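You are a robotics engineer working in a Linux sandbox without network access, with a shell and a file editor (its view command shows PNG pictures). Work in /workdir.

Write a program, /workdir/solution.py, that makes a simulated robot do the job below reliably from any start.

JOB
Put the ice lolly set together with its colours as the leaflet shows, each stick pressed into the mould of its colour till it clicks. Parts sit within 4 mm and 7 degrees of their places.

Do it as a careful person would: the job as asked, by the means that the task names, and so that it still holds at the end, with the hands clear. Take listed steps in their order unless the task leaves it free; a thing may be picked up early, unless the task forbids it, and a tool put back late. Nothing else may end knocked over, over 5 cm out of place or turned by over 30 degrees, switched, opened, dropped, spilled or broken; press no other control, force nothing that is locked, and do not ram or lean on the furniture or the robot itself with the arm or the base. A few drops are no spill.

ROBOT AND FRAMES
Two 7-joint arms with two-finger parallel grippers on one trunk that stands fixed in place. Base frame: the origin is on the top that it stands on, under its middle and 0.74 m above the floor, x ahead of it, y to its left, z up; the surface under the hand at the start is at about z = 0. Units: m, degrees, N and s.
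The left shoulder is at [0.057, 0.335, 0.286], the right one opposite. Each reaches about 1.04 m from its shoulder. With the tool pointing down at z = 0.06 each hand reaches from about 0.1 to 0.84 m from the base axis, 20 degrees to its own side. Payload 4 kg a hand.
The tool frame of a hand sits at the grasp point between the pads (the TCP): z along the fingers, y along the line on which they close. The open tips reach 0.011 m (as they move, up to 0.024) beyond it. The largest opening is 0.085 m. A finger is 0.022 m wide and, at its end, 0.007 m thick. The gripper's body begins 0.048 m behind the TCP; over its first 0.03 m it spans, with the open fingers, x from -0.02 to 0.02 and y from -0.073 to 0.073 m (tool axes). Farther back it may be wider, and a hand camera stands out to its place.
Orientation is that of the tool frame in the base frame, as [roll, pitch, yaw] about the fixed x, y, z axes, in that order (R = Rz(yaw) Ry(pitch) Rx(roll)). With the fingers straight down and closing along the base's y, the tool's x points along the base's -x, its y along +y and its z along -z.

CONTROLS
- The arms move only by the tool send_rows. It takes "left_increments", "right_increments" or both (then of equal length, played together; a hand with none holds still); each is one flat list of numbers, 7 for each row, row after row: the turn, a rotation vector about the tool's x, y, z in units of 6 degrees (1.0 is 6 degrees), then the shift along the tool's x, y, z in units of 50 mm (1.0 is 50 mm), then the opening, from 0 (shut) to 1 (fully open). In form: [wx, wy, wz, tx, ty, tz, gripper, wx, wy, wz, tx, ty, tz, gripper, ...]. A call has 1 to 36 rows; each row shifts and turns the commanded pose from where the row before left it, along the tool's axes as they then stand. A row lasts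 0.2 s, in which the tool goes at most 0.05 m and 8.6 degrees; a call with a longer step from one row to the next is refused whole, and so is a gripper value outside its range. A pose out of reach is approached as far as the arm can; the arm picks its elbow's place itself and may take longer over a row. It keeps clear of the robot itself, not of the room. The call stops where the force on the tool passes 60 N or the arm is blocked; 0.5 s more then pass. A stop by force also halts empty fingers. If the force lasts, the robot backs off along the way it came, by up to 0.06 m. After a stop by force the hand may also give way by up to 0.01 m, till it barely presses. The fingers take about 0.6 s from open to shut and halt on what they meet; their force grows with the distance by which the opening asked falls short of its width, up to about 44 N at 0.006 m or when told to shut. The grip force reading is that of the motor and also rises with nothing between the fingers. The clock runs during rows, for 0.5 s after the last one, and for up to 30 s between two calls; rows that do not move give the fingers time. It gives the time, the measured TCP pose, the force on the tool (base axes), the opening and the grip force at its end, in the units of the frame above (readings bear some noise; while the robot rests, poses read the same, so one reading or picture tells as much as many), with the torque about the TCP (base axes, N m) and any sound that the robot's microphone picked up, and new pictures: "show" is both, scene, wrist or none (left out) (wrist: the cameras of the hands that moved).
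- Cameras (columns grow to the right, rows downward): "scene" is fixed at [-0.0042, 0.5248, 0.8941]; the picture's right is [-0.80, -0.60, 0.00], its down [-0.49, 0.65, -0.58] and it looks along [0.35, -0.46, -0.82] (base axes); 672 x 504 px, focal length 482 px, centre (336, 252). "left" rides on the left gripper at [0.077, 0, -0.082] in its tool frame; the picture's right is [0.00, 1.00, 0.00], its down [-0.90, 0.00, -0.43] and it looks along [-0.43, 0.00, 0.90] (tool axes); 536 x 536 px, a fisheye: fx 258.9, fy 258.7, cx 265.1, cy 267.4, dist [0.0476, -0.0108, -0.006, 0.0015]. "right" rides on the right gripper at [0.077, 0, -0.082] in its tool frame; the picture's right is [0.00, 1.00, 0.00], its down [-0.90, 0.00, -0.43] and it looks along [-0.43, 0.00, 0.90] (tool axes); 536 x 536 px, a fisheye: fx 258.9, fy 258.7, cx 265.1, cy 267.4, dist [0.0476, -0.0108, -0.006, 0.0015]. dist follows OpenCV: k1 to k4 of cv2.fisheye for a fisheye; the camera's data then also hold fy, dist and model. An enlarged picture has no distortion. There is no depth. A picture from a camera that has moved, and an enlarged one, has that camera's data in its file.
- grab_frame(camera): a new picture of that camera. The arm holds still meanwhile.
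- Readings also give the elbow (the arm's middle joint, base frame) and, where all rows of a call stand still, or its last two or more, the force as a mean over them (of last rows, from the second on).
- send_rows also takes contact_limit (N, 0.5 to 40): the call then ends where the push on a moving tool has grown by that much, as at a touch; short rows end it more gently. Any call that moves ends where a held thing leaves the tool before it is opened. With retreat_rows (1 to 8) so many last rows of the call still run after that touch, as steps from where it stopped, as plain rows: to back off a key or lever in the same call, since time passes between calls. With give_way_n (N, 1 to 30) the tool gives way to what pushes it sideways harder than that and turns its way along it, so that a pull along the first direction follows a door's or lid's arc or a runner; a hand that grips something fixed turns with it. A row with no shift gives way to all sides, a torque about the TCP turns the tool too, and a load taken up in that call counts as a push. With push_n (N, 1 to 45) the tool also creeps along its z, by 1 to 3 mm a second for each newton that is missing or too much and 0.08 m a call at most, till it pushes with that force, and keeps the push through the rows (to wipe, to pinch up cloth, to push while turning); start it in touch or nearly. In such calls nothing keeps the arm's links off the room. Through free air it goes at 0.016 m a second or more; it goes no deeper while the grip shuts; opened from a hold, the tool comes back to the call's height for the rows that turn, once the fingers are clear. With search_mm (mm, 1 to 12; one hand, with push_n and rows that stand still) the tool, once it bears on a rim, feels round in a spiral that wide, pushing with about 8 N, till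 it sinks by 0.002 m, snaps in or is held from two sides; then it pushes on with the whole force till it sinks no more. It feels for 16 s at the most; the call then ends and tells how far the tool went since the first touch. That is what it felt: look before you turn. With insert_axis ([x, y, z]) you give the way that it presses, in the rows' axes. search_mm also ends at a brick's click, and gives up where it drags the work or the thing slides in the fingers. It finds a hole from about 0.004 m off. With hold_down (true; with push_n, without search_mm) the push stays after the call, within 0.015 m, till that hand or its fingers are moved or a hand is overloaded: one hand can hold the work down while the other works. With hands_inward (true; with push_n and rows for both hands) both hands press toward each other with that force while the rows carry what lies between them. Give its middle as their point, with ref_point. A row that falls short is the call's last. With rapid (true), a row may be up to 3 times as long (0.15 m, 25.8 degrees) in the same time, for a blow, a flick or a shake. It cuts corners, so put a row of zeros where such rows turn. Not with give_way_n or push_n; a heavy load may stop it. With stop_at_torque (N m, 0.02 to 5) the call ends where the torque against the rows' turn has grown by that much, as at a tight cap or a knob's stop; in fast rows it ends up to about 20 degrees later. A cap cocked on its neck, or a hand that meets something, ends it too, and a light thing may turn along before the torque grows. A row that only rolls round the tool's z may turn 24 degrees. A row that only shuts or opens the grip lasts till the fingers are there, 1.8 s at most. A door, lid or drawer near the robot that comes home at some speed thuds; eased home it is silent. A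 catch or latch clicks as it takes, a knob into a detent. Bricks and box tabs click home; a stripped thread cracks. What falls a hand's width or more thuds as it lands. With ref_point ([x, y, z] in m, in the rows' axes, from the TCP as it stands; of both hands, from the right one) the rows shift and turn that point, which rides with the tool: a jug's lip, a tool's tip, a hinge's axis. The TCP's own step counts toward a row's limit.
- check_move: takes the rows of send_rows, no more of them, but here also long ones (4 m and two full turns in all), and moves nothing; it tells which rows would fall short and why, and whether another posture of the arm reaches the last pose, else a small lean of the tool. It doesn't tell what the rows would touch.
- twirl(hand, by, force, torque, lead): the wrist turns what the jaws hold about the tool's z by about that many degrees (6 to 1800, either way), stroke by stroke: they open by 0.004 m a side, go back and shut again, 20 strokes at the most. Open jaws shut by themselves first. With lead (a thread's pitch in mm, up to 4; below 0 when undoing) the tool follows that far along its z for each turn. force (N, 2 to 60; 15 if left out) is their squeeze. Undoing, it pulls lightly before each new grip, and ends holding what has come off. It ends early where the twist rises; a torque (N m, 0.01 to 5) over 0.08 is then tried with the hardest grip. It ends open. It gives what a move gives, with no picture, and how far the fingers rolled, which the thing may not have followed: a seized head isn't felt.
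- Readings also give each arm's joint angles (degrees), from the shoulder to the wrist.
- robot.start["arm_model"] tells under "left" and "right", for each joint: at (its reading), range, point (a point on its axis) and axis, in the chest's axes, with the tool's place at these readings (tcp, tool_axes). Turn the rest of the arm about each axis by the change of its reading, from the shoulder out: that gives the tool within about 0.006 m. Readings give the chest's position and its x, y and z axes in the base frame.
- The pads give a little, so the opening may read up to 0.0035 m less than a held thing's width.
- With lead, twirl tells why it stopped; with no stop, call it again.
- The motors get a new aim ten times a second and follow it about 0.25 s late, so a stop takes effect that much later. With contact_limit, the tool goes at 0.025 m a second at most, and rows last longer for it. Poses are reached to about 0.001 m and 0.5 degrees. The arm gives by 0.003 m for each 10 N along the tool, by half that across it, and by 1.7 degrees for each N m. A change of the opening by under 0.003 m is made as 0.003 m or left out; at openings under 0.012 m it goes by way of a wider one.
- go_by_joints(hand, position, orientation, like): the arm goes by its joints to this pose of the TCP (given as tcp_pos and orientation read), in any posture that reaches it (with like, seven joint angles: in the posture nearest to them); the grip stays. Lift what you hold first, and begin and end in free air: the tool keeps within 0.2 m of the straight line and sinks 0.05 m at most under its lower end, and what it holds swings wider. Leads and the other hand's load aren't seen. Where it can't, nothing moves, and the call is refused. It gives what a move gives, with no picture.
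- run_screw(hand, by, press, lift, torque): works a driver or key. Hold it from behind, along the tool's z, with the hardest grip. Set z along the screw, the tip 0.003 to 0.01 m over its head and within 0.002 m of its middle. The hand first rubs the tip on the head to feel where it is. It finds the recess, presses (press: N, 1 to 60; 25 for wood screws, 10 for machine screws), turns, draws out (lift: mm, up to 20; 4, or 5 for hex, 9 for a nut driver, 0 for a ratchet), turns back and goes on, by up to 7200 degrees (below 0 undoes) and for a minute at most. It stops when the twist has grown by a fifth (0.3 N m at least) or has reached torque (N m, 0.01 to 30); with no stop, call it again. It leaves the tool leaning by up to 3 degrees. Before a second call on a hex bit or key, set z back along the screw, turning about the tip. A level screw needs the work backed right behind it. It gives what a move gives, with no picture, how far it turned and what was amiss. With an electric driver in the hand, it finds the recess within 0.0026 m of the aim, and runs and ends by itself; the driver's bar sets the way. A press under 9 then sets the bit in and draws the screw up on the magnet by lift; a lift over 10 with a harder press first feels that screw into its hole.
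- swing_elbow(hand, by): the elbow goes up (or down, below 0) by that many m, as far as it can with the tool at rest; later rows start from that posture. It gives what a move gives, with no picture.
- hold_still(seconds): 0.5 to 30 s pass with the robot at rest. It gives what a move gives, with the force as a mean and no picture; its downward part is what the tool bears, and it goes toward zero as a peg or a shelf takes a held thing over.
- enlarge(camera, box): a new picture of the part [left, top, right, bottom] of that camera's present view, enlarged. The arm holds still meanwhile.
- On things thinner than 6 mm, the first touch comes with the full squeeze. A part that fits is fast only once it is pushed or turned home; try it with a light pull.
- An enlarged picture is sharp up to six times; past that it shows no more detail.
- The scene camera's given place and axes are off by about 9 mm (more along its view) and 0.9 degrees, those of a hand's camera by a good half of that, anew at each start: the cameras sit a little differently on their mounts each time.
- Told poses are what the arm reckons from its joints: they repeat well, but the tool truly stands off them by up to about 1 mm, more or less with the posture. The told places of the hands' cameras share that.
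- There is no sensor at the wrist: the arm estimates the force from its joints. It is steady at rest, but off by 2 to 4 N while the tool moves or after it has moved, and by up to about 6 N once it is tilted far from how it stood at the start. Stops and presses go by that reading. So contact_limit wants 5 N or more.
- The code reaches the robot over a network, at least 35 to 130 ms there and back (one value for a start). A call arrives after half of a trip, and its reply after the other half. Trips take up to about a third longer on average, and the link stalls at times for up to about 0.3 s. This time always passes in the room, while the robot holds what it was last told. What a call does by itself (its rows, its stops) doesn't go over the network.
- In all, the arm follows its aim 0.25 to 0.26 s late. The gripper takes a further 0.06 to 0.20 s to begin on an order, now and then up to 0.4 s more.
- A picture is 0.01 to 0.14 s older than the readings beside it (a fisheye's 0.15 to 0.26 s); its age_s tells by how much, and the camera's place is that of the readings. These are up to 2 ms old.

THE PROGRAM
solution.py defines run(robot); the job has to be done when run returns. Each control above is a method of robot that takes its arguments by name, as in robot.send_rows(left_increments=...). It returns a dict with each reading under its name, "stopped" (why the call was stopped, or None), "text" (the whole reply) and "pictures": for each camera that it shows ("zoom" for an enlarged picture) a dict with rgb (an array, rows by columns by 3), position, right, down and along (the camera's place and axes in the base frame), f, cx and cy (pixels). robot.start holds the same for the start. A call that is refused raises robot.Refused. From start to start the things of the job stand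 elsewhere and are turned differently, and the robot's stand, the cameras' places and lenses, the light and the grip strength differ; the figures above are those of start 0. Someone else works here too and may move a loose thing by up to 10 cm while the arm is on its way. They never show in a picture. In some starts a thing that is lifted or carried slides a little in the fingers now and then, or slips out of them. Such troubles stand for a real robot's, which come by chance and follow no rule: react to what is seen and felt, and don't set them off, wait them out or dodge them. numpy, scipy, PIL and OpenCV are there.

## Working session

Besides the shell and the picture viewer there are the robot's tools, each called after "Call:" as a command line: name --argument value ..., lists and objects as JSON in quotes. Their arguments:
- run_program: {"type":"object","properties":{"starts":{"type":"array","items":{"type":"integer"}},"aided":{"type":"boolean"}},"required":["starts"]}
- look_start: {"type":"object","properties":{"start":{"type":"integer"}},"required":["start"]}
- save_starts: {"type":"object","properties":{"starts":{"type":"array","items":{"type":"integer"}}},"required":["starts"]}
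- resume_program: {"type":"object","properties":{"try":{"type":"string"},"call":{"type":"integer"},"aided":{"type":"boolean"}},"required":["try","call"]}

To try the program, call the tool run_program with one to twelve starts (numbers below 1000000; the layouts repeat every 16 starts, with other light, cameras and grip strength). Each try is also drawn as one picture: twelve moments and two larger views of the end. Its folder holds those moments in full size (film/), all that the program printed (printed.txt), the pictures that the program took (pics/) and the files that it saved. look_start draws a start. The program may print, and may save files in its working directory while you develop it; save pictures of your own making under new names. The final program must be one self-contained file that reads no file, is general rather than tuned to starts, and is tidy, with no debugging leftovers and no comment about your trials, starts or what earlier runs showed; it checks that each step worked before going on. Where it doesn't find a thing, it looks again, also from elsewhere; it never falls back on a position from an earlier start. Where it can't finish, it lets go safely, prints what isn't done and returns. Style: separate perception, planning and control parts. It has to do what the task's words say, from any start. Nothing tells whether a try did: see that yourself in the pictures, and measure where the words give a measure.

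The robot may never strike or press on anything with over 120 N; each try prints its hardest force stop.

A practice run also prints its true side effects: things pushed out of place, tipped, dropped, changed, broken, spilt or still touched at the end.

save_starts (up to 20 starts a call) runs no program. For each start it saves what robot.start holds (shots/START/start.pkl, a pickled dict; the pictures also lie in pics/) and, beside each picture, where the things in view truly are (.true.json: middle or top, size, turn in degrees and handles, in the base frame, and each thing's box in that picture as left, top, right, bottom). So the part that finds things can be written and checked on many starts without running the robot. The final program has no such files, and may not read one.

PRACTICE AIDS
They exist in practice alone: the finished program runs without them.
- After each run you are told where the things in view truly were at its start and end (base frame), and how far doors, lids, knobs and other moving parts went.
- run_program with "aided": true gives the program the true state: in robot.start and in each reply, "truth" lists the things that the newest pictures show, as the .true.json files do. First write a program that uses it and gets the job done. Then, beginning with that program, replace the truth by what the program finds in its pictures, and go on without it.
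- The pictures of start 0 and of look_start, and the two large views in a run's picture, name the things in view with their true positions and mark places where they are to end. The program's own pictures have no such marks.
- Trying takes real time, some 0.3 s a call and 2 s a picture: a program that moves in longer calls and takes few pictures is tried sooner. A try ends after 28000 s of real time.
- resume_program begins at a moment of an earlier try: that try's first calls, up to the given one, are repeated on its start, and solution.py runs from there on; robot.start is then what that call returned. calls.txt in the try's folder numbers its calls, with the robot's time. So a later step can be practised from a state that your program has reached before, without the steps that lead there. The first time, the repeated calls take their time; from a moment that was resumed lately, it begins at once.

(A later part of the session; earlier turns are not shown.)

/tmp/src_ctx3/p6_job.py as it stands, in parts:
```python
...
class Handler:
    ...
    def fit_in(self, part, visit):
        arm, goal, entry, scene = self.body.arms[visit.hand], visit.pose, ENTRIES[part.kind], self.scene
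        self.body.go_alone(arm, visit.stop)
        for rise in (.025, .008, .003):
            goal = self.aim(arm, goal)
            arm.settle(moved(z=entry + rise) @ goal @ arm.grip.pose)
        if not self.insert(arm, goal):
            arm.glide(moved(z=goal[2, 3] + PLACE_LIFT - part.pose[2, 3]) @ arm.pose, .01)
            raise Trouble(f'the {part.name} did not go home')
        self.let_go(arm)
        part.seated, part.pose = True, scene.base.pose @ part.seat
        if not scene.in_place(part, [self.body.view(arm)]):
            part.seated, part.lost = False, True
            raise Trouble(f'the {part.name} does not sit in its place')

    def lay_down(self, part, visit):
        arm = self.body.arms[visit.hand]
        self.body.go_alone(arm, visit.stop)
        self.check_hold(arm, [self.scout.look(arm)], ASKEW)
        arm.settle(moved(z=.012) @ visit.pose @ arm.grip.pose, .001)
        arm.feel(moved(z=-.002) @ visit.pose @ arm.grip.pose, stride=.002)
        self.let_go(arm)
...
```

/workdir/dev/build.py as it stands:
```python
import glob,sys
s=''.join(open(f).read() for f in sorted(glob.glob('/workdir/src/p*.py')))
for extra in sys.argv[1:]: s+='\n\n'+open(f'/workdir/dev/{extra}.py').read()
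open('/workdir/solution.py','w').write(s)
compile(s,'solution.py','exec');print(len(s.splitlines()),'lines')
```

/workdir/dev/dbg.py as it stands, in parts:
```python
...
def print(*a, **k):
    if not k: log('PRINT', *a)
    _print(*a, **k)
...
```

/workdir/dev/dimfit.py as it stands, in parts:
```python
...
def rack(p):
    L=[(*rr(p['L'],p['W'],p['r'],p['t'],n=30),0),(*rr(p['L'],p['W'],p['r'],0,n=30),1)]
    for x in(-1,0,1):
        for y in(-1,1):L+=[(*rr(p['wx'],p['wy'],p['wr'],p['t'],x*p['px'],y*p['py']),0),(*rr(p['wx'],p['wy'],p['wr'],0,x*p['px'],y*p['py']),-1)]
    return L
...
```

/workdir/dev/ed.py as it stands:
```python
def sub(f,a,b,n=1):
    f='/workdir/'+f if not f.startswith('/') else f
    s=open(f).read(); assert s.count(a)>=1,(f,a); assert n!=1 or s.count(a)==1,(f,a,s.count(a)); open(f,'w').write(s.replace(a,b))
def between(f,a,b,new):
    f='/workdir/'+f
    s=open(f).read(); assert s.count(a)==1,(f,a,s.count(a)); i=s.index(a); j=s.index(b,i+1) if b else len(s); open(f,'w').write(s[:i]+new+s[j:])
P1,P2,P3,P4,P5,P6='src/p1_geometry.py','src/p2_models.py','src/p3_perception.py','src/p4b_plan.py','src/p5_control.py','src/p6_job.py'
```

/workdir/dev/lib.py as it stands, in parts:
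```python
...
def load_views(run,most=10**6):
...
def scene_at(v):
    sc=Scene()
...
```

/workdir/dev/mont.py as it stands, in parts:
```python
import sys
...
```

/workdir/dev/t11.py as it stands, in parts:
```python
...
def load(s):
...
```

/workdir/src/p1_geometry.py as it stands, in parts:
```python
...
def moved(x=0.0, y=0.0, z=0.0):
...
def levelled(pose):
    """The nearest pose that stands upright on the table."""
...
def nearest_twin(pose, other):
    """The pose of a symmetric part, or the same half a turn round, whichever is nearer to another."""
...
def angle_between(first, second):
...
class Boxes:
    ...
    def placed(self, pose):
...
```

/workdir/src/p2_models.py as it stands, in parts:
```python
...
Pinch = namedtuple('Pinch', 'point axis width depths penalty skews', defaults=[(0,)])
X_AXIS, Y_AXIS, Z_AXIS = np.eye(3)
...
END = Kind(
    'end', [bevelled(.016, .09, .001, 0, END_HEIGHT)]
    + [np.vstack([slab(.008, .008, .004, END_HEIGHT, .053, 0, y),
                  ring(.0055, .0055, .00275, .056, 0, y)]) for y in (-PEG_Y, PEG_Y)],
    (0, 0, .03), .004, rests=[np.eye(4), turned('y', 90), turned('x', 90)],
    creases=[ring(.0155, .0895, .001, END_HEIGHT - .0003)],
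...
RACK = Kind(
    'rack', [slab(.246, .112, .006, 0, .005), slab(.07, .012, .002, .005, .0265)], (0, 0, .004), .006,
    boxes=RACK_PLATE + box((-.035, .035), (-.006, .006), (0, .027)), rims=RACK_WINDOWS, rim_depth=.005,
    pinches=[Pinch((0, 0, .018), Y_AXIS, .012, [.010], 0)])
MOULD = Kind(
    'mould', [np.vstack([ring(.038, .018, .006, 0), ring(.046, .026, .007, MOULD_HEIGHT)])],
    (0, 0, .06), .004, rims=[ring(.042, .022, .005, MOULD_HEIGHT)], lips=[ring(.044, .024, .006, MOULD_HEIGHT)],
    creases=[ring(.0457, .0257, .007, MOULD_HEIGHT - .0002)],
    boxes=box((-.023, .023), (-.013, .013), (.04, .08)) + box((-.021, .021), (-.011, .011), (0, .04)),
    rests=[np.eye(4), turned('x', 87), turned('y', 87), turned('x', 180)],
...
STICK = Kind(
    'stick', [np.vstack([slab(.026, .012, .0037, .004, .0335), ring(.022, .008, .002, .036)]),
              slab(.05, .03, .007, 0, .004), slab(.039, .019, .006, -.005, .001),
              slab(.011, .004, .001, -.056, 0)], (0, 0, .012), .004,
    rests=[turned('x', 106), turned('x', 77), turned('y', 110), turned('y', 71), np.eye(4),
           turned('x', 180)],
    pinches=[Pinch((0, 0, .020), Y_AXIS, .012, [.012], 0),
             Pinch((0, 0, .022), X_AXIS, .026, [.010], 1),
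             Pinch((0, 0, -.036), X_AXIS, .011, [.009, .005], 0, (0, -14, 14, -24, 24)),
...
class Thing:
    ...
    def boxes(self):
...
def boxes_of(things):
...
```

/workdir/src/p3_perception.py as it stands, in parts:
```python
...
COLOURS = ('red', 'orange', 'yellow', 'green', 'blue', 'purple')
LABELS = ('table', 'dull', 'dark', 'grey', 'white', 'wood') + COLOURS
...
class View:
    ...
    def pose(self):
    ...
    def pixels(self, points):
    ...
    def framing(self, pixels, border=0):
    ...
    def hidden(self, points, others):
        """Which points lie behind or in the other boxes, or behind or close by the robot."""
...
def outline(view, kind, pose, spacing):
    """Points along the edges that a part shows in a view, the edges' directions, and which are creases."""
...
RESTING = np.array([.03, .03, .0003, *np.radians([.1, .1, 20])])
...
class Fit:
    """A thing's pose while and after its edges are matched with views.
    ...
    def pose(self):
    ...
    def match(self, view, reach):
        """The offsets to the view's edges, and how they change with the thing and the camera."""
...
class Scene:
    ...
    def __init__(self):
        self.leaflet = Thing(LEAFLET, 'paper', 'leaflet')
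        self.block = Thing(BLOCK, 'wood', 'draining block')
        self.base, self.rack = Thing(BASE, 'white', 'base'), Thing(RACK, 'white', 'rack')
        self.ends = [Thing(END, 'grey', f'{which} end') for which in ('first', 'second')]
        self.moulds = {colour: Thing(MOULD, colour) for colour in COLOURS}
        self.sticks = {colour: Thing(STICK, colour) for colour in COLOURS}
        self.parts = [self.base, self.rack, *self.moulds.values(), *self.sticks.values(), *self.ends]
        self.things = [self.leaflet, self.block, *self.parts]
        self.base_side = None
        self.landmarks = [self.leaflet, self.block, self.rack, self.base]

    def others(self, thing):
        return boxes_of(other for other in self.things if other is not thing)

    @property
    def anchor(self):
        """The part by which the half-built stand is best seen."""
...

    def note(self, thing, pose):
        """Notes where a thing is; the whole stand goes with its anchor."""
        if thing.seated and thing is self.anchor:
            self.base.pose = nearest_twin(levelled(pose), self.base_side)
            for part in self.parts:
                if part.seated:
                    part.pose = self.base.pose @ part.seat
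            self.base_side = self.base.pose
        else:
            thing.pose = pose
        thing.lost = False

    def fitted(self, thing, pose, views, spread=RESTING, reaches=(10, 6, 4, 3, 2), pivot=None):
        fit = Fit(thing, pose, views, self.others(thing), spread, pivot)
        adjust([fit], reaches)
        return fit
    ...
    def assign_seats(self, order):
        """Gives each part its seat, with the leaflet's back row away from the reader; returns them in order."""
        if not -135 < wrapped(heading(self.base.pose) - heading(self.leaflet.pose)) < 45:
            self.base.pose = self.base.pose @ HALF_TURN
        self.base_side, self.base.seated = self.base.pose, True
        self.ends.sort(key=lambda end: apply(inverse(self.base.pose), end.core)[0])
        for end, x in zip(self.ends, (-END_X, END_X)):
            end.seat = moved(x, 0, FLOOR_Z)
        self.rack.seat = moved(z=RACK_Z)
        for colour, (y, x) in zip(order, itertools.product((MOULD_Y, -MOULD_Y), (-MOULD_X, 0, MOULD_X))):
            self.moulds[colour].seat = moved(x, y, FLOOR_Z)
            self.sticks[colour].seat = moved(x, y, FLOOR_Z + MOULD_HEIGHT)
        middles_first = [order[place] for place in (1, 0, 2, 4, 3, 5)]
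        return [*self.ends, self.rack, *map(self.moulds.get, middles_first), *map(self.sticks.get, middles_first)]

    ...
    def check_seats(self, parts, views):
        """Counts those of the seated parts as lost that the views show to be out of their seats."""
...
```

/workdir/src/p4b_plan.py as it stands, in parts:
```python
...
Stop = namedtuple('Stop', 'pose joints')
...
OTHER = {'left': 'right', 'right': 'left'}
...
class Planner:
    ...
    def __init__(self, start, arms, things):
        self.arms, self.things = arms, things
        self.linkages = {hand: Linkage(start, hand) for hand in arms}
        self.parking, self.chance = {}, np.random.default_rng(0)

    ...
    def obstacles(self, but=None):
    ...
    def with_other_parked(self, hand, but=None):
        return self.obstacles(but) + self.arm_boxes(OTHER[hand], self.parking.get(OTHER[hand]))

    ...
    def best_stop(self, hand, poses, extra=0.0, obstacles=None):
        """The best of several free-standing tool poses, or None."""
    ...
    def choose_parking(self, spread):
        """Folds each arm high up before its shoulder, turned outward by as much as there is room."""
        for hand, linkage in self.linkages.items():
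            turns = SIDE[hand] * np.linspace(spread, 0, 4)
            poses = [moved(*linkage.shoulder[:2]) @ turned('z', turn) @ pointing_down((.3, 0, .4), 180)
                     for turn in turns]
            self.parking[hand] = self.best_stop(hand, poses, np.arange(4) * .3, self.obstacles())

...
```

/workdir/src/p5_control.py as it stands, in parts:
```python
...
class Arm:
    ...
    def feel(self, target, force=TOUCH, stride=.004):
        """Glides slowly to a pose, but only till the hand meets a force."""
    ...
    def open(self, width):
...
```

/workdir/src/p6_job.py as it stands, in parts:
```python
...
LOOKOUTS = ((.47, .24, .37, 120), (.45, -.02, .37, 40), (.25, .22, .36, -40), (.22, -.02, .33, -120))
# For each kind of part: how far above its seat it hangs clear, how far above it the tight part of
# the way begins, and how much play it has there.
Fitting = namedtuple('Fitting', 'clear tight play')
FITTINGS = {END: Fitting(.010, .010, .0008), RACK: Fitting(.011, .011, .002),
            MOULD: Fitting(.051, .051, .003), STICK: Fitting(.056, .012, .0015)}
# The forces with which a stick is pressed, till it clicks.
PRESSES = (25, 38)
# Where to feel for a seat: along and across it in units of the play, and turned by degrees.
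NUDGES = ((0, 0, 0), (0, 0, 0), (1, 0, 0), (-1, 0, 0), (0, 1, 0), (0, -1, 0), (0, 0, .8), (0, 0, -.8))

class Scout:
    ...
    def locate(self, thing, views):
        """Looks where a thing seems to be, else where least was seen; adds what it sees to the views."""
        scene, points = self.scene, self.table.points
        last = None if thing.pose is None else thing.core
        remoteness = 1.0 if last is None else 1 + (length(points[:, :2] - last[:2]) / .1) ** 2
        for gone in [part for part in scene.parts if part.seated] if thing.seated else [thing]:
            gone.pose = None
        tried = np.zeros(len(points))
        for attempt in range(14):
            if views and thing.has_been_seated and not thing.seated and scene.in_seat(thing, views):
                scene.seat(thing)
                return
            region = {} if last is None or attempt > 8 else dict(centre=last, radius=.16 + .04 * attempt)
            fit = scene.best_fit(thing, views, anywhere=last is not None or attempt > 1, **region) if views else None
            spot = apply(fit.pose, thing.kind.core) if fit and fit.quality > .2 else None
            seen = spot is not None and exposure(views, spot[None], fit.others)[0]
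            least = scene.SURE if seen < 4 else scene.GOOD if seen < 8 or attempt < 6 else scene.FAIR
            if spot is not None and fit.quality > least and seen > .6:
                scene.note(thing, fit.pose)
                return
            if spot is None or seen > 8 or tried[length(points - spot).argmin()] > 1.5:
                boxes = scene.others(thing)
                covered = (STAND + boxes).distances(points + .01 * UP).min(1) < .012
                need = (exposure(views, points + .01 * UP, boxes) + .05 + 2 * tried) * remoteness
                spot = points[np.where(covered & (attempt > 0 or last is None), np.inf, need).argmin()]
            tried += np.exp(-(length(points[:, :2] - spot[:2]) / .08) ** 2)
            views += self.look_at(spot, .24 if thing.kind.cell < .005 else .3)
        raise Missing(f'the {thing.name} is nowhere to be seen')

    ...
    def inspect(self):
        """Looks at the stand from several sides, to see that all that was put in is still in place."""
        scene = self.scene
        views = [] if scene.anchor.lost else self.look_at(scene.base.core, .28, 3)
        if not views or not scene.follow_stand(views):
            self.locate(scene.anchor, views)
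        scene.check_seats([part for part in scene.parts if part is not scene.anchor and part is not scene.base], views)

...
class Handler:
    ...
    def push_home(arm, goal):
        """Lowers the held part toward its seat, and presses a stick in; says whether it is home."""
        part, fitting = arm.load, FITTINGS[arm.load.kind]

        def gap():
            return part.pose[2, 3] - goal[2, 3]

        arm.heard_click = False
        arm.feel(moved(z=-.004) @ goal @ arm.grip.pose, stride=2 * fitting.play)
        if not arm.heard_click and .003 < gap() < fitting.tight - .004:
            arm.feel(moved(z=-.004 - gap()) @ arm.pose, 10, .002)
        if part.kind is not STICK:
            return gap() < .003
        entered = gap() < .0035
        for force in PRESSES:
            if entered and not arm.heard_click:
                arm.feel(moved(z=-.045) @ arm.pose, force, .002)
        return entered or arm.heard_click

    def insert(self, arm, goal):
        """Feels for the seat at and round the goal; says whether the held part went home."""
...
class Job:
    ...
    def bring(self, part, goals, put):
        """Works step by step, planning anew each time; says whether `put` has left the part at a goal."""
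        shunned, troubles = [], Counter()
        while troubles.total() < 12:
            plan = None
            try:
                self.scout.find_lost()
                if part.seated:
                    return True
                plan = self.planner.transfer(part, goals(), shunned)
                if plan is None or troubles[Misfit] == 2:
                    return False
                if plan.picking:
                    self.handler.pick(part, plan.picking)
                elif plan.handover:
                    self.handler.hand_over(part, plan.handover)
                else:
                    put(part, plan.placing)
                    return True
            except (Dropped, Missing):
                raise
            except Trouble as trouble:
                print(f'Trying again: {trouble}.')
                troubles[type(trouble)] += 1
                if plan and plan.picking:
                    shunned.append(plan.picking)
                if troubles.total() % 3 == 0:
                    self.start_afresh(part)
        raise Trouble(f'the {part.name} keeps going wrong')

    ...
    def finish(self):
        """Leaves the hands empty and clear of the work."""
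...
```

```bash
cd /workdir && cat > /tmp/t40.py <<'E'
import sys;sys.path.insert(0,'/workdir/dev')
from lib import *
run=sys.argv[1];nums=list(map(int,sys.argv[2:]));V=load_views(run,max(nums)+8);ims=[]
for n in nums:
    v=V[n];sc=scene_at(V[n+8] if n+8<len(V) else v);sc0=scene_at(v)
    t=sc.rack
    for a,b in zip(sc.things,sc0.things):
        if a.pose is None: a.pose=b.pose
    print(n,[x.name for x in sc0.things if x.pose is None])
    for s in (sc,):
        f=s.fitted(t,t.pose,[v])
        L=f.body_labels;print(n,'q%.2f f%.2f'%(f.quality,f.firmness),np.mean(np.abs(f.misses)<1.2),{LABELS[i]:c for i,c in enumerate(np.bincount(L)) if c})
    im=cv2.resize(np.clip(v.image,0,255).astype(np.uint8),None,fx=2,fy=2,interpolation=cv2.INTER_CUBIC)
    p,w,c=outline(v,t.kind,f.pose,3*v.grain);ok=v.framing(v.pixels(p),6)&~v.hidden(p,f.others)&(angle_between(p-v.pose[:3,3],v.pose[:3,2])<60);m=f.match(v,2)[0]
    for q,x in zip(v.pixels(p[ok]),m): cv2.circle(im,tuple(int(z) for z in ((q+.5)*2-.5)*16),22,(255,0,255) if abs(x)<1.2 else (0,255,255),-1,cv2.LINE_AA,4)
    c=(v.pixels(t.core)*2).astype(int).clip(280,1072-280);ims.append(im[c[1]-280:c[1]+280,c[0]-280:c[0]+280])
cv2.imwrite('/tmp/m.png',np.hstack(ims)[...,::-1])
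E
OMP_NUM_THREADS=1 python /tmp/t40.py 018_start0 211 212 213; grep -n "rack" runs/018_start*/log.txt | grep "refit rack\|best rack" | awk '{print $1,$5,$6,$7}' | sed 's/runs.018_//; s/.log.txt:[0-9]*://' | awk '{a[$1]=a[$1]" "substr($3,2)} END{for(k in a) print k, substr(a[k],length(a[k])-110)}'
```

```text
211 []
211 q0.20 f0.33 0.3815789473684211 {'dark': np.int64(70), 'grey': np.int64(12), 'white': np.int64(1), 'wood': np.int64(2), 'purple': np.int64(5)}
212 ['base', 'rack', 'red mould', 'orange mould', 'yellow mould', 'green mould', 'blue mould', 'purple mould', 'red stick', 'orange stick', 'yellow stick', 'green stick', 'blue stick', 'first end', 'second end']
start0 8 0.91 0.90 0.74 0.89 0.58 0.65 0.77 0.90 0.78 0.73 0.77 0.82 0.66 0.44 0.49 0.46 0.41 0.43 0.42 0.43 0.65 0.81
start1 5 0.82 0.89 0.66 0.59 0.72 0.70 0.60 0.82 0.54 0.52 0.74 0.68 0.73 0.47 0.49 0.49 0.50 0.72 0.63 0.71 0.65 0.82
start2 3 0.74 0.80 0.77 0.76 0.89 0.80 0.89 0.86 0.81 0.92 0.73 0.74 0.81 0.85 0.63 0.73 0.76 0.62 0.68 0.61 0.71 0.81
start3 1 0.77 0.79 0.90 0.63 0.73 0.87 0.84 0.71 0.76 0.82 0.79 0.81 0.75 0.73 0.54 0.64 0.69 0.68 0.62 0.66 0.71 0.81
start7 4 0.92 0.95 0.75 0.70 0.88 0.88 0.89 0.90 0.89 0.90 0.86 0.56 0.59 0.80 0.69 0.73 0.79 0.87 0.77 0.69 0.92 0.86
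start10 2 0.83 0.76 0.81 0.85 0.78 0.84 0.91 0.67 0.69 0.60 0.81 0.89 0.80 0.88 0.65 0.71 0.68 0.77 0.80 0.78 0.51 0.78
start8  0.96
start11 8 0.87 0.93 0.87 0.86 0.80 0.90 0.61 0.82 0.90 0.93 0.68 0.80 0.67 0.82 0.62 0.58 0.75 0.68 0.67 0.73 0.73 0.83
start9 8 0.83 0.81 0.82 0.79 0.91 0.85 0.80 0.82 0.92 0.82 0.65 0.54 0.70 0.65 0.78 0.65 0.78 0.82 0.66 0.74 0.65 0.86
start14 5 0.85 0.92 0.92 0.67 0.81 0.90 0.89 0.94 0.92 0.68 0.81 0.58 0.64 0.76 0.79 0.58 0.50 0.67 0.93 0.63 0.66 0.84Traceback (most recent call last):
  File "/tmp/t40.py", line 11, in <module>
    f=s.fitted(t,t.pose,[v])
  File "/workdir/src/p3_perception.py", line 436, in fitted
    fit = Fit(thing, pose, views, self.others(thing), spread, pivot)
  File "/workdir/src/p3_perception.py", line 312, in __init__
    self.pivot = moved(*apply(pose, thing.kind.core)) if pivot is None else pivot
                        ~~~~~^^^^^^^^^^^^^^^^^^^^^^^
  File "/workdir/src/p1_geometry.py", line 62, in apply
    return np.asarray(points) @ pose[:3, :3].T + pose[:3, 3]
                                ~~~~^^^^^^^^
TypeError: 'NoneType' object is not subscriptable
```

View /tmp/m.png

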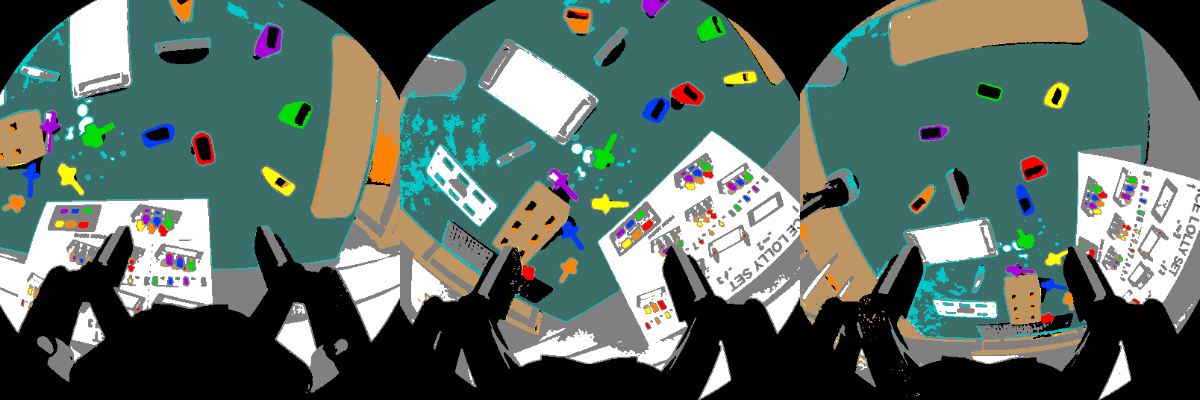

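```bash
cd /workdir && grep -n "does not get where" runs/018_start7/log.txt; awk '/PLAN.*yellow stick/{p=1} /PLAN.*blue stick/{p=0} p' runs/018_start7/log.txt | cut -c1-175 | head -60
```

```text
257:  952 PRINT Trying again: the right arm does not get where it should.
  834 PLAN #525 yellow stick ('11.9', 'left p6 lean47 pen6', 'right p0 lean30 pen0', 'right p0 lean0 pen0') 1.2s
  854    refit yellow stick v145 q0.83 f0.83 n220 (377.5 -74.0 15.2|106.0 0.0 -25.1) shift [-3.6  0.1 -0.3 -0.   0.   0.3 -0.6] 
  859    refit yellow stick v147 q0.87 f0.83 n455 (378.0 -74.0 14.6|105.9 0.0 -25.1) shift [ 0.5 -0.  -0.9 -0.1  0.   0.  -0.6] 
  859 PRINT Trying again: the yellow stick needs another grip.
  859 PLAN #539 yellow stick ('11.9', 'left p2 lean38 pen8', 'right p0 lean53 pen0', 'right p0 lean0 pen0') 1.1s
  870    refit yellow stick v149 q0.77 f0.62 n212 (378.8 -72.0 14.8|106.0 -0.0 -25.1) shift [ 0.8  2.  -0.7 -0.   0.  -0.1 -0.6] 
  870 PRINT Trying again: the yellow stick needs another grip.
  870 PLAN #544 yellow stick ('14.5', 'left p2 lean51 pen8', 'right p1 lean31 pen1', 'right p1 lean0 pen1') 1.3s
  883    refit yellow stick v151 q0.82 f0.92 n162 (379.8 -74.2 15.2|106.0 0.0 -25.2) shift [ 0.9 -2.1 -0.3 -0.   0.  -0.  -0.7] 
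  886    refit yellow stick v153 q0.88 f0.94 n309 (379.8 -74.2 14.9|105.9 0.0 -25.2) shift [ 0.1  0.  -0.6 -0.   0.  -0.  -0.8] 
  892    #557 send l {'contact_limit': 6.0} [382.1 -50.   36.4] F [-1.4 -0.3 -1.6] w20.4 
  895 PLAN #559 yellow stick ('4.1', None, 'right p1 lean47 pen1', 'right p1 lean0 pen1') 0.4s
  910    held yellow stick v155 q0.39 f0.29 n46 (498.3 141.6 146.4|-24.7 -10.3 -37.4) shift [ 1.7 -1.6 -0.7 -7.7 -3.5  2.3  0.1] 1.6s
  910    held yellow stick v157 q0.86 f0.99 n133 (493.1 122.6 121.8|38.5 7.2 -26.8) shift [ 8.2 -2.6 -0.3 -8.4 -4.1  0.2 -0.3] 1.5s
  917    held yellow stick v159 q0.83 f0.87 n320 (493.3 121.7 122.4|38.5 6.7 -26.2) shift [-1.   0.2 -0.3 -0.6 -0.1 -0.4 -0.5] 1.4s
  923    #575 send r {'contact_limit': 6.0} [486.3 100.  149.9] F [-0.5 -1.1  1.5] w47.5 
  927    held yellow stick v161 q0.75 f0.76 n122 (497.9 132.8 119.2|48.8 6.8 -25.9) shift [ 0.8  0.   0.8 -0.3 -3.3 -0.2  0.1] 0.5s
  927 PLAN #580 yellow stick ('0.6', None, None, 'right p1 lean11 pen0') 0.1s
  942    held yellow stick v163 q0.66 f0.72 n126 (185.2 203.7 204.8|0.3 1.1 177.9) shift [-1.7 -0.3  0.4 -1.1 -0.1 -0.7 -0.1] 0.8s
  942    seated yellow mould v163 q0.66 f0.69 n165 (185.0 204.3 4.7|0.2 -0.3 178.6) shift [ 1.1 -0.9 -0.3 -0.2  0.3  1.   0.1] 
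  947    held yellow stick v165 q0.72 f0.74 n132 (185.2 204.6 155.0|-3.8 -1.0 177.2) shift [-3.1  0.8 -0.2 -2.   3.9  0.5  0.1] 0.7s
  947    seated yellow mould v165 q0.85 f0.93 n204 (185.1 205.2 4.9|-0.3 -0.1 178.7) shift [ 1.  -0.5 -0.1  0.3  0.1  1.1 -0.3] 
  950   insert (185.1 204.8 149.8|-0.0 -0.2 177.7) goal (185.3 204.8 85.0|0.0 0.0 177.6)
  952    #591 send r {'contact_limit': 14.0} [184.7 210.8 175.4] F [ 0.2 -0.9  2.9] w26.0 row 8 : 
  952 PRINT Trying again: the right arm does not get where it should.
  961    #594 send r {'contact_limit': 6.0} [285.2 -53.2  91.1] F [-0.2  0.4  1.1] w26.0 row 25 : 
  964 LOCATE yellow stick
  964  look_at [280. -60.   0.]
  976    best yellow stick v167 q0.80 f0.91 n133 (284.7 -55.1 55.7|-0.1 0.5 134.8) shift [-1.  -0.1 -6.1 -0.3 -0.4  1.3 -0.4] 1.8s
  976 PLAN #604 yellow stick ('1.1', 'right p0 lean1 pen0', None, 'right p0 lean0 pen0') 0.4s
  982    refit yellow stick v169 q0.77 f0.76 n141 (284.3 -55.0 55.5|-0.0 -0.0 135.1) shift [-0.3  0.1 -0.5  0.   0.   0.4 -0.6] 
  986    refit yellow stick v171 q0.82 f0.75 n314 (284.2 -54.8 55.1|-0.0 -0.0 135.1) shift [-0.1  0.2 -0.9  0.   0.   0.  -0.8] 
  990    #616 send r {'contact_limit': 6.0} [284.1 -54.4  87.9] F [ 1.1 -0.9  2.4] w34.3 
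  993 PLAN #618 yellow stick ('0.8', None, None, 'right p0 lean0 pen0') 0.1s
  998    held yellow stick v173 q0.80 f0.92 n100 (182.3 205.3 203.3|-0.1 0.0 177.5) shift [-1.7  1.1  1.3  0.3 -0.1  0.1  0.1] 0.7s
  998    seated yellow mould v173 q0.73 f0.85 n128 (186.2 204.2 4.5|0.0 0.4 179.6) shift [ 1.5 -1.2 -0.5 -0.  -0.4  2.  -0. ] 
 1004    held yellow stick v175 q0.80 f0.93 n106 (185.9 204.9 154.2|0.1 0.1 177.4) shift [-0.6 -0.6  0.1 -0.1  0.1 -0.   0.2] 0.7s
 1004    seated yellow mould v175 q0.82 f0.95 n116 (185.1 204.7 5.0|-0.2 -0.0 179.7) shift [ 1.  -0.9  0.   0.2  0.   2.1 -0. ] 
 1006   insert (184.9 204.1 150.0|0.1 0.1 178.0) goal (185.2 204.5 85.0|0.0 0.0 177.6)
 1014    #634 send r {'contact_limit': 6.0} [187.  206.  117.7] F [-0.2 -1.4  6.1] w12.0 
 1016    #635 send r {'contact_limit': 25} [186.4 206.1 116.8] F [ 0.7 -0.9  2.4] w12.0 row 10 :  heard: snap
 1016   inserted True [-1.   1.1 -2.3]
 1019    refit rack v177 q0.59 f0.62 n389 (251.9 234.6 50.0|-0.0 0.1 179.1) shift [ 0.4 -1.1 -0.7  0.  -0.1  1.5 -0.2] 
 1019    seated yellow stick v177 q0.87 f0.98 n142 (185.4 204.5 82.3|0.1 0.6 178.0) shift [-0.1  1.9 -2.7 -0.2 -0.6 -1.1 -0.2] 
 1019    seated yellow stick v177 q0.87 f0.98 n141 (185.1 204.5 81.5|0.2 0.8 178.0) shift [-0.5  1.9 -3.5 -0.2 -0.8 -1.1  0.1] 
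```

```bash
cd /workdir && cat > /tmp/e1.py <<'E'
exec(open('/workdir/dev/ed.py').read())
sub(P4,"self.parking[hand] = self.best_stop(hand, poses, np.arange(4) * .3, self.obstacles())",
 "self.parking[hand] = (self.best_stop(hand, poses, np.arange(4) * .3, self.obstacles())\n                                  or self.parking[hand])")
sub(P4,"self.parking, self.chance = {}, np.random.default_rng(0)","self.parking = {hand: Stop(arm.pose, arm.joints) for hand, arm in arms.items()}\n        self.chance = np.random.default_rng(0)")
sub(P4,"self.parking.get(OTHER[hand])","self.parking[OTHER[hand]]")
sub(P3,'''    def others(self, thing):
        return boxes_of(other for other in self.things if other is not thing)

''','')
sub(P3,'''    def note(self, thing, pose):
        """Notes where a thing is; the whole stand goes with its anchor."""
        if thing.seated and thing is self.anchor:
            self.base.pose = nearest_twin(levelled(pose), self.base_side)
            for part in self.parts:
                if part.seated:
                    part.pose = self.base.pose @ part.seat
            self.base_side = self.base.pose
        else:
            thing.pose = pose
        thing.lost = False

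    def fitted(self, thing, pose, views, spread=RESTING, reaches=(10, 6, 4, 3, 2), pivot=None):
        fit = Fit(thing, pose, views, self.others(thing), spread, pivot)
''','''    def riders(self, thing, pose):
        """The parts that go along if a thing comes to a pose, each with its own new pose."""
        if not (thing.seated and thing is self.anchor):
            return {}
        base = nearest_twin(levelled(pose), self.base.pose)
        return {part: base @ part.seat for part in self.parts if part.seated}

    def others(self, thing):
        """The boxes of all things that stay behind if one is moved."""
        riders = self.riders(thing, np.eye(4))
        return boxes_of(other for other in self.things if other is not thing and other not in riders)

    def note(self, thing, pose):
        for part, place in (self.riders(thing, pose) or {thing: pose}).items():
            part.pose, part.lost = place, False

    def fitted(self, thing, pose, views, spread=RESTING, reaches=(10, 6, 4, 3, 2), pivot=None):
        carried = [part.kind.boxes.placed(place) for part, place in self.riders(thing, pose).items() if part is not thing]
        fit = Fit(thing, pose, views, sum(carried, self.others(thing)), spread, pivot)
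''')
sub(P3,"        self.base_side = None\n","")
sub(P3,"self.base_side, self.base.seated = self.base.pose, True","self.base.seated = True")
sub(P6,'''        for gone in [part for part in scene.parts if part.seated] if thing.seated else [thing]:
            gone.pose = None
''','''        if not thing.seated:
            thing.pose = None
''')
sub(P3,'''                part.seated, part.lost = False, True

''','''                part.seated, part.lost = False, True

    def check_stand(self, views):
        """Checks the seats from the top down; a part in its seat vouches for what is under it."""
        self.check_seats(self.sticks.values(), views)
        self.check_seats([self.moulds[colour] for colour in COLOURS if not self.sticks[colour].seated], views)
        self.check_seats([] if self.rack.seated else self.ends, views)

''')
sub(P6,"        scene.check_seats([part for part in scene.parts if part is not scene.anchor and part is not scene.base], views)","        scene.check_stand(views)")
sub(P6,'''# For each kind of part: how far above its seat it hangs clear, how far above it the tight part of
# the way begins, and how much play it has there.
Fitting = namedtuple('Fitting', 'clear tight play')
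FITTINGS = {END: Fitting(.010, .010, .0008), RACK: Fitting(.011, .011, .002),
            MOULD: Fitting(.051, .051, .003), STICK: Fitting(.056, .012, .0015)}
''','''# For each kind of part: how far above its seat it hangs clear, how far above it the tight part of
# the way begins, how far above it nothing is left to catch on, and how much play it has.
Fitting = namedtuple('Fitting', 'clear tight home play')
FITTINGS = {END: Fitting(.010, .010, .004, .0008), RACK: Fitting(.011, .011, .003, .002),
            MOULD: Fitting(.051, .051, .010, .003), STICK: Fitting(.056, .012, .0035, .0015)}
''')
sub(P6,"NUDGES = ((0, 0, 0), (0, 0, 0), (1, 0, 0), (-1, 0, 0), (0, 1, 0), (0, -1, 0), (0, 0, .8), (0, 0, -.8))",
"NUDGES = ((0, 0, 0), (0, 0, 0), (1, 0, 0), (-1, 0, 0), (0, 1, 0), (0, -1, 0), (0, 0, .8), (0, 0, -.8),\n          (1, 1, 0), (-1, -1, 0), (1, -1, 0), (-1, 1, 0))")
sub(P6,'''        if not arm.heard_click and .003 < gap() < fitting.tight - .004:
            arm.feel(moved(z=-.004 - gap()) @ arm.pose, 10, .002)
        if part.kind is not STICK:
            return gap() < .003
        entered = gap() < .0035
        for force in PRESSES:
''','''        if not arm.heard_click and .003 < gap() < fitting.tight - .004:
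            arm.feel(moved(z=-.004 - gap()) @ arm.pose, 10, .002)
        entered = gap() < fitting.home
        for force in PRESSES if part.kind is STICK else ():
''')
sub(P2,"Pinch((0, 0, .022), X_AXIS, .026, [.010], 1)","Pinch((0, 0, .022), X_AXIS, .026, [.010], 2)")
E
python /tmp/e1.py && grep -n "base_side" src/*.py; sed -n '/def push_home/,/def insert/p' src/p6_job.py; cat dev/fake.py | head -70
```

```text
    def push_home(arm, goal):
        """Lowers the held part toward its seat, and presses a stick in; says whether it is home."""
        part, fitting = arm.load, FITTINGS[arm.load.kind]

        def gap():
            return part.pose[2, 3] - goal[2, 3]

        arm.heard_click = False
        arm.feel(moved(z=-.004) @ goal @ arm.grip.pose, stride=2 * fitting.play)
        if not arm.heard_click and .003 < gap() < fitting.tight - .004:
            arm.feel(moved(z=-.004 - gap()) @ arm.pose, 10, .002)
        entered = gap() < fitting.home
        for force in PRESSES if part.kind is STICK else ():
            if entered and not arm.heard_click:
                arm.feel(moved(z=-.045) @ arm.pose, force, .002)
        return entered or arm.heard_click

    def insert(self, arm, goal):
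# fake.py LAYOUT [drop=k,k..] [move=k] : runs solution.py (dbg build) on a crude kinematic mock; output in /tmp/fake<LAYOUT>
import sys,os;sys.path.insert(0,'/workdir/dev')
from t16 import *
from scipy.spatial import ConvexHull
RGB=dict(white=(225,222,212),grey=(135,137,138),wood=(190,145,85),red=(200,35,35),orange=(215,105,20),yellow=(215,190,30),green=(60,165,55),blue=(35,95,200),purple=(120,50,170))
@functools.cache
def planes(kind): return [np.unique(ConvexHull(h).equations.round(6),axis=0) for h in kind.hulls]
@functools.cache
def skin(kind):
    r=np.random.default_rng(0);o=[]
    for h in kind.hulls:
        t=h[ConvexHull(h).simplices];a=length(np.cross(t[:,1]-t[:,0],t[:,2]-t[:,0]));k=r.choice(len(t),int(a.sum()*6e5),p=a/a.sum());o.append((t[k]*r.dirichlet([1,1,1],len(k))[...,None]).sum(1))
    return np.vstack(o)
def inring(p,rg):
    e=np.roll(rg,-1,0)-rg;return (e[:,0]*(p[:,None,1]-rg[:,1])-e[:,1]*(p[:,None,0]-rg[:,0])>=0).all(1)
class Fake:
    class Refused(Exception):pass
    def __init__(s,lay,opt):
        s.S,s.P=world(lay);s.opt=opt;s.R=s.P.arms['left'].readings;st=pickle.load(open(f'/workdir/shots/{lay}/start.pkl','rb'));s.R.update(st);s.t=0;s.rng=np.random.default_rng(opt.get('seed',[0])[0])
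        s.cam={h:inverse(tool(st,h))@framed(st['pictures'][h]['position'],st['pictures'][h]['along'],np.array(st['pictures'][h]['down'])) for h in SIDE};s.lens=st['pictures']
        for t in s.S.things:
            if t.pose is None: t.pose=moved(.3,-.5)@t.kind.rests[0]
        s.held={h:None for h in SIDE};s.carries=0;s.free=0;s.start=dict(st,pictures={h:s.shot(h) for h in SIDE});s.seat={t:g for t,g in steps(s.S)}
    def pose(s,h): return tool(s.R,h)
    def shot(s,h,box=None):
        L=s.lens[h];C=s.pose(h)@s.cam[h];out={k:L[k] for k in ('f','fy','cx','cy','dist')}
        def unfish(u,v):
            x,y=(u-L['cx'])/L['f'],(v-L['cy'])/L['fy'];r=np.hypot(x,y)+1e-9;a=np.linspace(0,1.6,400);th=np.interp(r,a*np.polyval([*L['dist'][::-1],1],a*a),a)
            return np.stack([x/r*np.sin(th),y/r*np.sin(th),np.cos(th)],-1)
        u,v=np.meshgrid(np.arange(536)+.5,np.arange(536)+.5)
        if box is None: rays=unfish(u,v)
        else:
            m=unfish(np.array((box[0]+box[2])/2),np.array((box[1]+box[3])/2));C=C@framed((0,0,0),m,Y_AXIS);f=L['f']*536/(box[2]-box[0]);out=dict(f=f,cx=268,cy=268);rays=unit(np.stack([(u-268)/f,(v-268)/f,u*0+1],-1))
        rays=(rays.reshape(-1,3)@C[:3,:3].T).astype(np.float32);eye=C[:3,3]
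        D=np.where(rays[:,2]<-1e-3,-eye[2]/np.minimum(rays[:,2],-1e-3),9.);p=eye+rays*D[:,None];l=apply(inverse(s.S.leaflet.pose),p)
        im=np.where(((l[:,1]<.21)&(l[:,1]>-.9)&(abs(l[:,0])<.8))[:,None],[85.,115,108],[60.,45,35])
        def hull(eq,pose,pts,col,kind=None,k=0):
            c=apply(pose,pts.mean(0))-eye;r=length(pts-pts.mean(0)).max();d=length(c)
            i=np.flatnonzero(rays@c>np.sqrt(d*d-r*r)) if d>r else np.arange(len(rays))
            if not len(i):return
            o=apply(inverse(pose),eye);w=rays[i]@pose[:3,:3].astype(np.float32);den=w@eq[:,:3].T.astype(np.float32)+1e-12;t=-(eq[:,:3]@o+eq[:,3]).astype(np.float32)/den
            tin=np.where(den<0,t,-9);j=tin.argmax(1);t0=tin[np.arange(len(i)),j];t1=np.where(den>0,t,9).min(1);ok=(t0<t1)&(t0>0)&(t0<D[i]);i,j,t0,t1,w=i[ok],j[ok],t0[ok],t1[ok],w[ok]
            n=eq[j,:3]@pose[:3,:3].T;c=np.array(col)*(.8+.2*n@[.3,.2,.93])[:,None];q=o+w*t0[:,None];keep=np.ones(len(i),bool)
            for rg in kind.rims if kind else ():
                top=np.flatnonzero(abs(q[:,2]-rg[0,2])<1e-4);top=top[inring(q[top],rg)]
                if kind is RACK: keep[top[inring((o+w*t1[:,None])[top],rg)]]=False
                else: c[top]*=.45
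            if kind is LEAFLET:
                for patch,name in zip(KEY_PATCHES,COLOURS): c[length(q-patch)<.013]=RGB[name]
            im[i[keep]]=c[keep];D[i[keep]]=t0[keep]
        for t in s.S.things:
            for eq,pts in zip(planes(t.kind),t.kind.hulls): hull(eq,t.pose,pts,np.multiply(RGB[t.colour],.85 if t.kind is BASE else 1),t.kind)
        a=s.P.arms[h];B=gripper(a.width).placed(a.pose);B=Boxes(B.poses[:8],B.halves[:8])+s.P.arm_boxes(OTHER[h])
        for pose,half in zip(B.poses,B.halves): hull(np.hstack([np.vstack([np.eye(3),-np.eye(3)]),-np.tile(half,2)[:,None]]),pose,CORNERS*half,(22,22,22))
        return dict(out,rgb=np.clip(im.reshape(536,536,3),0,255).astype(np.uint8),position=C[:3,3],right=C[:3,0],down=C[:3,1],along=C[:3,2])
    def reply(s,dt,**k): s.t+=dt;return {**{a:b for a,b in s.R.items() if a!='pictures'},'time_s':s.t,'stopped':None,'text':'',**k}
    def grab_frame(s,camera): return s.reply(.1,pictures={camera:s.shot(camera)})
    def enlarge(s,camera,box): return s.reply(.1,pictures={'zoom':s.shot(camera,box)})
    def put(s,h,T,like):
        J,st=s.P.linkages[h].postures(T[None]);s.R[h+'_joint angles']=J[0,np.abs(J[0]-like).max(1).argmin()];s.R[h+'_tcp_pos']=T[:3,3].copy();s.R[h+'_orientation']=Rotation.from_matrix(T[:3,:3]).as_euler('xyz',degrees=True)
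        if s.held[h]: s.held[h][0].pose=T@s.held[h][1]
    def knocks(s,h,T):
        for t in s.S.things:
            if all(t is not x[0] for x in s.held.values() if x) and gripper(s.P.arms[h].width).clearance(T,t.boxes()).min()<-.002: print('KNOCK',int(s.t),h,t.name)
    def go_by_joints(s,hand,position,orientation,like):
        j=s.R[hand+'_joint angles'];dt=np.abs(np.subtract(like,j)).max()/20;s.knocks(hand,s.P.linkages[hand].forward(np.linspace(j,like,20))[2][2:-2])
        s.put(hand,tool({'h_tcp_pos':position,'h_orientation':orientation},'h'),like);s.R[hand+'_joint angles']=np.array(like)
        if s.held[hand]:
            s.carries+=1
            if s.carries in s.opt.get('drop',()): t=s.held[hand][0];s.held[hand]=None;s.R[hand+'_gripper_width']=0.;s.fall(t,.08);print('DROP',t.name,ps(t.pose))
```

```bash
cd /workdir && cat > /tmp/e2.py <<'E'
exec(open('/workdir/dev/ed.py').read())
sub(P6,'''        entered = gap() < fitting.home
        for force in PRESSES if part.kind is STICK else ():
            if entered and not arm.heard_click:
                arm.feel(moved(z=-.045) @ arm.pose, force, .002)
        return entered or arm.heard_click
''','''        if part.kind is not STICK:
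            return gap() < fitting.home
        for force in PRESSES:
            if gap() < fitting.home and not arm.heard_click:
                arm.feel(moved(z=-.045) @ arm.pose, force, .002)
        return arm.heard_click
''')
sub(P6,"Fitting(.056, .012, .0035, .0015)","Fitting(.056, .012, .006, .0015)")
sub(P6,'''# the way begins, how far above it nothing is left to catch on, and how much play it has.''','''# the way begins, within what height it counts as being in, and how much play it has there.''')
sub(P6,'''    except Trouble as trouble:
        print(f'Giving up: {trouble}.')
    job.finish()
''','''    except (Trouble, robot.Refused) as trouble:
        print(f'Giving up: {trouble}.')
    job.finish()
''')
E
python /tmp/e2.py && python dev/build.py dbg && export OMP_NUM_THREADS=1 && (timeout 560 python dev/fake.py 4 drop=30 move=12 > /tmp/f4.txt 2>&1 & timeout 560 python dev/fake.py 12 > /tmp/f12.txt 2>&1; wait); tail -8 /tmp/f4.txt /tmp/f12.txt | cut -c1-200
```

```text
2104 linestail: option used in invalid context -- 8
```

```bash
cd /workdir && for f in /tmp/f4.txt /tmp/f12.txt; do tail -n 8 $f | cut -c1-200; echo; done; tail -n 3 /tmp/fake4/log.txt /tmp/fake12/log.txt | cut -c1-200; sed -n '70,200p' dev/fake.py | grep -n "snap\|click" | cut -c1-250
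```

```text
    F=Fake(lay,opt);d=f'/tmp/fake{lay}';os.system(f'rm -rf {d};mkdir {d}');os.chdir(d);G={}
  File "/workdir/dev/fake.py", line 23, in __init__
    s.held={h:None for h in SIDE};s.carries=0;s.free=0;s.start=dict(st,pictures={h:s.shot(h) for h in SIDE});s.seat={t:g for t,g in steps(s.S)}
                                                                                   ~~~~~~^^^
  File "/workdir/dev/fake.py", line 52, in shot
    for eq,pts in zip(planes(t.kind),t.kind.hulls): hull(eq,t.pose,pts,np.multiply(RGB[t.colour],.85 if t.kind is BASE else 1),t.kind)
                                                                                   ~~~^^^^^^^^^^
KeyError: 'paper'

    F=Fake(lay,opt);d=f'/tmp/fake{lay}';os.system(f'rm -rf {d};mkdir {d}');os.chdir(d);G={}
  File "/workdir/dev/fake.py", line 23, in __init__
    s.held={h:None for h in SIDE};s.carries=0;s.free=0;s.start=dict(st,pictures={h:s.shot(h) for h in SIDE});s.seat={t:g for t,g in steps(s.S)}
                                                                                   ~~~~~~^^^
  File "/workdir/dev/fake.py", line 52, in shot
    for eq,pts in zip(planes(t.kind),t.kind.hulls): hull(eq,t.pose,pts,np.multiply(RGB[t.colour],.85 if t.kind is BASE else 1),t.kind)
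                                                                                   ~~~^^^^^^^^^^
KeyError: 'paper'

23:                    s.put(h,moved(z=under)@T,s.R[h+'_joint angles']);out=dict(stopped='touch',text='heard: snap' if near and t.kind is STICK and (contact_limit or 0)>20 else '');breaktail: cannot open '/tmp/fake4/log.txt' for reading: No such file or directory
tail: cannot open '/tmp/fake12/log.txt' for reading: No such file or directory
```

```bash
cd /workdir && sed -i 's/^RGB=dict(white/RGB=dict(paper=(225,222,212),white/' dev/fake.py && export OMP_NUM_THREADS=1 && (timeout 560 python dev/fake.py 4 drop=30 move=12 > /tmp/f4.txt 2>&1 & timeout 560 python dev/fake.py 12 > /tmp/f12.txt 2>&1; wait); for f in /tmp/f4.txt /tmp/f12.txt; do tail -n 8 $f | cut -c1-200; echo; done; tail -n 2 /tmp/fake4/log.txt /tmp/fake12/log.txt | cut -c1-200
```

```text
MOVE green mould
Trying again: the green mould is not where it was.
DROP blue stick (397.5 112.3 24.9|180.0 70.0 128.7)
Looking everything over: the blue stick slipped out of the left hand.
The set is put together.
lay 4 sim 701 real 207 off: []


==> /tmp/fake4/log.txt <==
  701 PRINT The set is put together.
  701 END real 207 cpu 204

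==> /tmp/fake12/log.txt <==
  437    best red stick v145 q0.89 f1.00 n170 (787.4 68.3 15.5|106.0 0.0 -37.0) shift [ 0.  -0.  -0.1  0.  -0.   0.6 -0. ] 
  437 PLAN #356 red stick None 0.3s
```

```bash
cd /workdir && ls shots/12/pics view | head -20; grep -c . /tmp/fake12/log.txt; grep PLAN /tmp/fake12/log.txt | tail -n 5; cat dev/t16.py; python - <<'E'
import json
for t in json.load(open('/workdir/shots/12/pics/000_scene.true.json'))['things']: print(t['name'],t['centre'],t.get('yaw'),t.get('tilt'))
E
```

```text
shots/12/pics:
000_left.json
000_left.png
000_left.true.json
000_right.json
000_right.png
000_right.true.json
000_scene.json
000_scene.png
000_scene.true.json

view:
a.png
b.png
lefts.png
rights.png
scenes.png
264
  432 PLAN #348 red stick None 0.4s
  432 PLAN #348 red stick None 10.2s
  435 PLAN #352 red stick None 0.3s
  435 PLAN #352 red stick None 10.3s
  437 PLAN #356 red stick None 0.3s
import sys;sys.path.insert(0,'/workdir/dev')
from t11 import *
def world(s):
    start=pickle.load(open(f'/workdir/shots/{s}/start.pkl','rb'));S=Scene()
    for t,p in zip(S.things,pickle.load(open(f'/workdir/dev/cal/cal{s}.pkl','rb'))[2]):t.pose=p
    T=true_things(s);used=[]
    for t in S.parts:
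        c=[x for x in T if x.kind is t.kind and x.colour==t.colour and x not in used]
        if c: t.pose=c[0].pose;used.append(c[0])
        elif t.pose is None: print('missing',t.name)
    R=dict(start);arms={h:Arm(None,h,R) for h in ('left','right')};P=Planner(start,arms,S.things);P.choose_parking(60)
    for h in arms: R[h+'_joint angles']=P.parking[h].joints
    return S,P
def steps(S):
    b=S.base.pose
    if not -135<wrapped(heading(b)-heading(S.leaflet.pose))<45: b=b@HALF_TURN
    o=[(e,b@moved(x,0,.005)) for e,x in zip(S.ends,(-.112,.112))]+[(S.rack,b@moved(z=.05))]
    for D,z in ((S.moulds,.005),(S.sticks,.085)):
        for i in (1,0,2,4,3,5): o.append((D[COLOURS[i]],b@moved((i%3-1)*.066,.033*(1-2*(i//3)),z)))
    return o
def pinch(th,g):
    return min(range(len(th.kind.pinches)),key=lambda i:abs(th.kind.pinches[i].width-g.width)+length(g.pose[:3,3]-th.kind.pinches[i].point)/10)
def lean(v): return angle_between((v.pose@v.grip.pose)[:3,2],-UP)
if __name__=='__main__':
  for s in map(int,sys.argv[1:]):
    S,P=world(s);o=[];t0=time.time()
    for th,g in steps(S):
        if th.pose is None: th.pose=g;continue
        p=P.transfer(th,[g,g@HALF_TURN]);n=th.name[0]+th.kind.name[0]
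        if p is None: o.append(n+' NONE %s'%sorted((round(v.cost,1),h,pinch(th,v.grip),round(lean(v))) for h in P.arms for v in P.visits(h,th,th.pose,grips_of(th.kind),False) if v)[:2])
        elif p.cost>5.5: o.append('%s %.0f %s%d/%.0f%s%s>%d/%.0f'%(n,p.cost,p.picking.hand[0],pinch(th,p.picking.grip),lean(p.picking),'S' if p.picking.grip.penalty>=3 else '','H' if p.handover else '',pinch(th,p.placing.grip),lean(p.placing)))
        th.pose=g
    print(s,round(time.time()-t0),' | '.join(o),flush=True)
lolly stand base [0.364, -0.109, 0.008] 128.0 0
stand end [0.169, 0.244, 0.028] -65.0 0
stand end [0.149, 0.094, 0.028] 175.0 0
mould rack [0.668, -0.148, 0.014] -113.0 0
red lolly mould [0.096, -0.068, 0.04] -143.0 0
orange lolly mould [-0.034, 0.187, 0.04] 96.0 0
yellow lolly mould [0.4, 0.071, 0.04] -174.0 0
green lolly mould [0.088, 0.104, 0.04] -138.0 0
blue lolly mould [0.044, 0.214, 0.04] -170.0 0
purple lolly mould [0.19, -0.05, 0.04] 121.0 0
red lolly stick [0.793, 0.076, 0.018] -37.0 106
orange lolly stick [0.613, 0.234, 0.018] -104.0 106
yellow lolly stick [0.334, 0.211, 0.018] -142.0 106
green lolly stick [0.736, 0.304, 0.018] -178.0 106
blue lolly stick [0.487, 0.174, 0.018] -146.0 106
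purple lolly stick [0.567, 0.039, 0.018] -96.0 106
```

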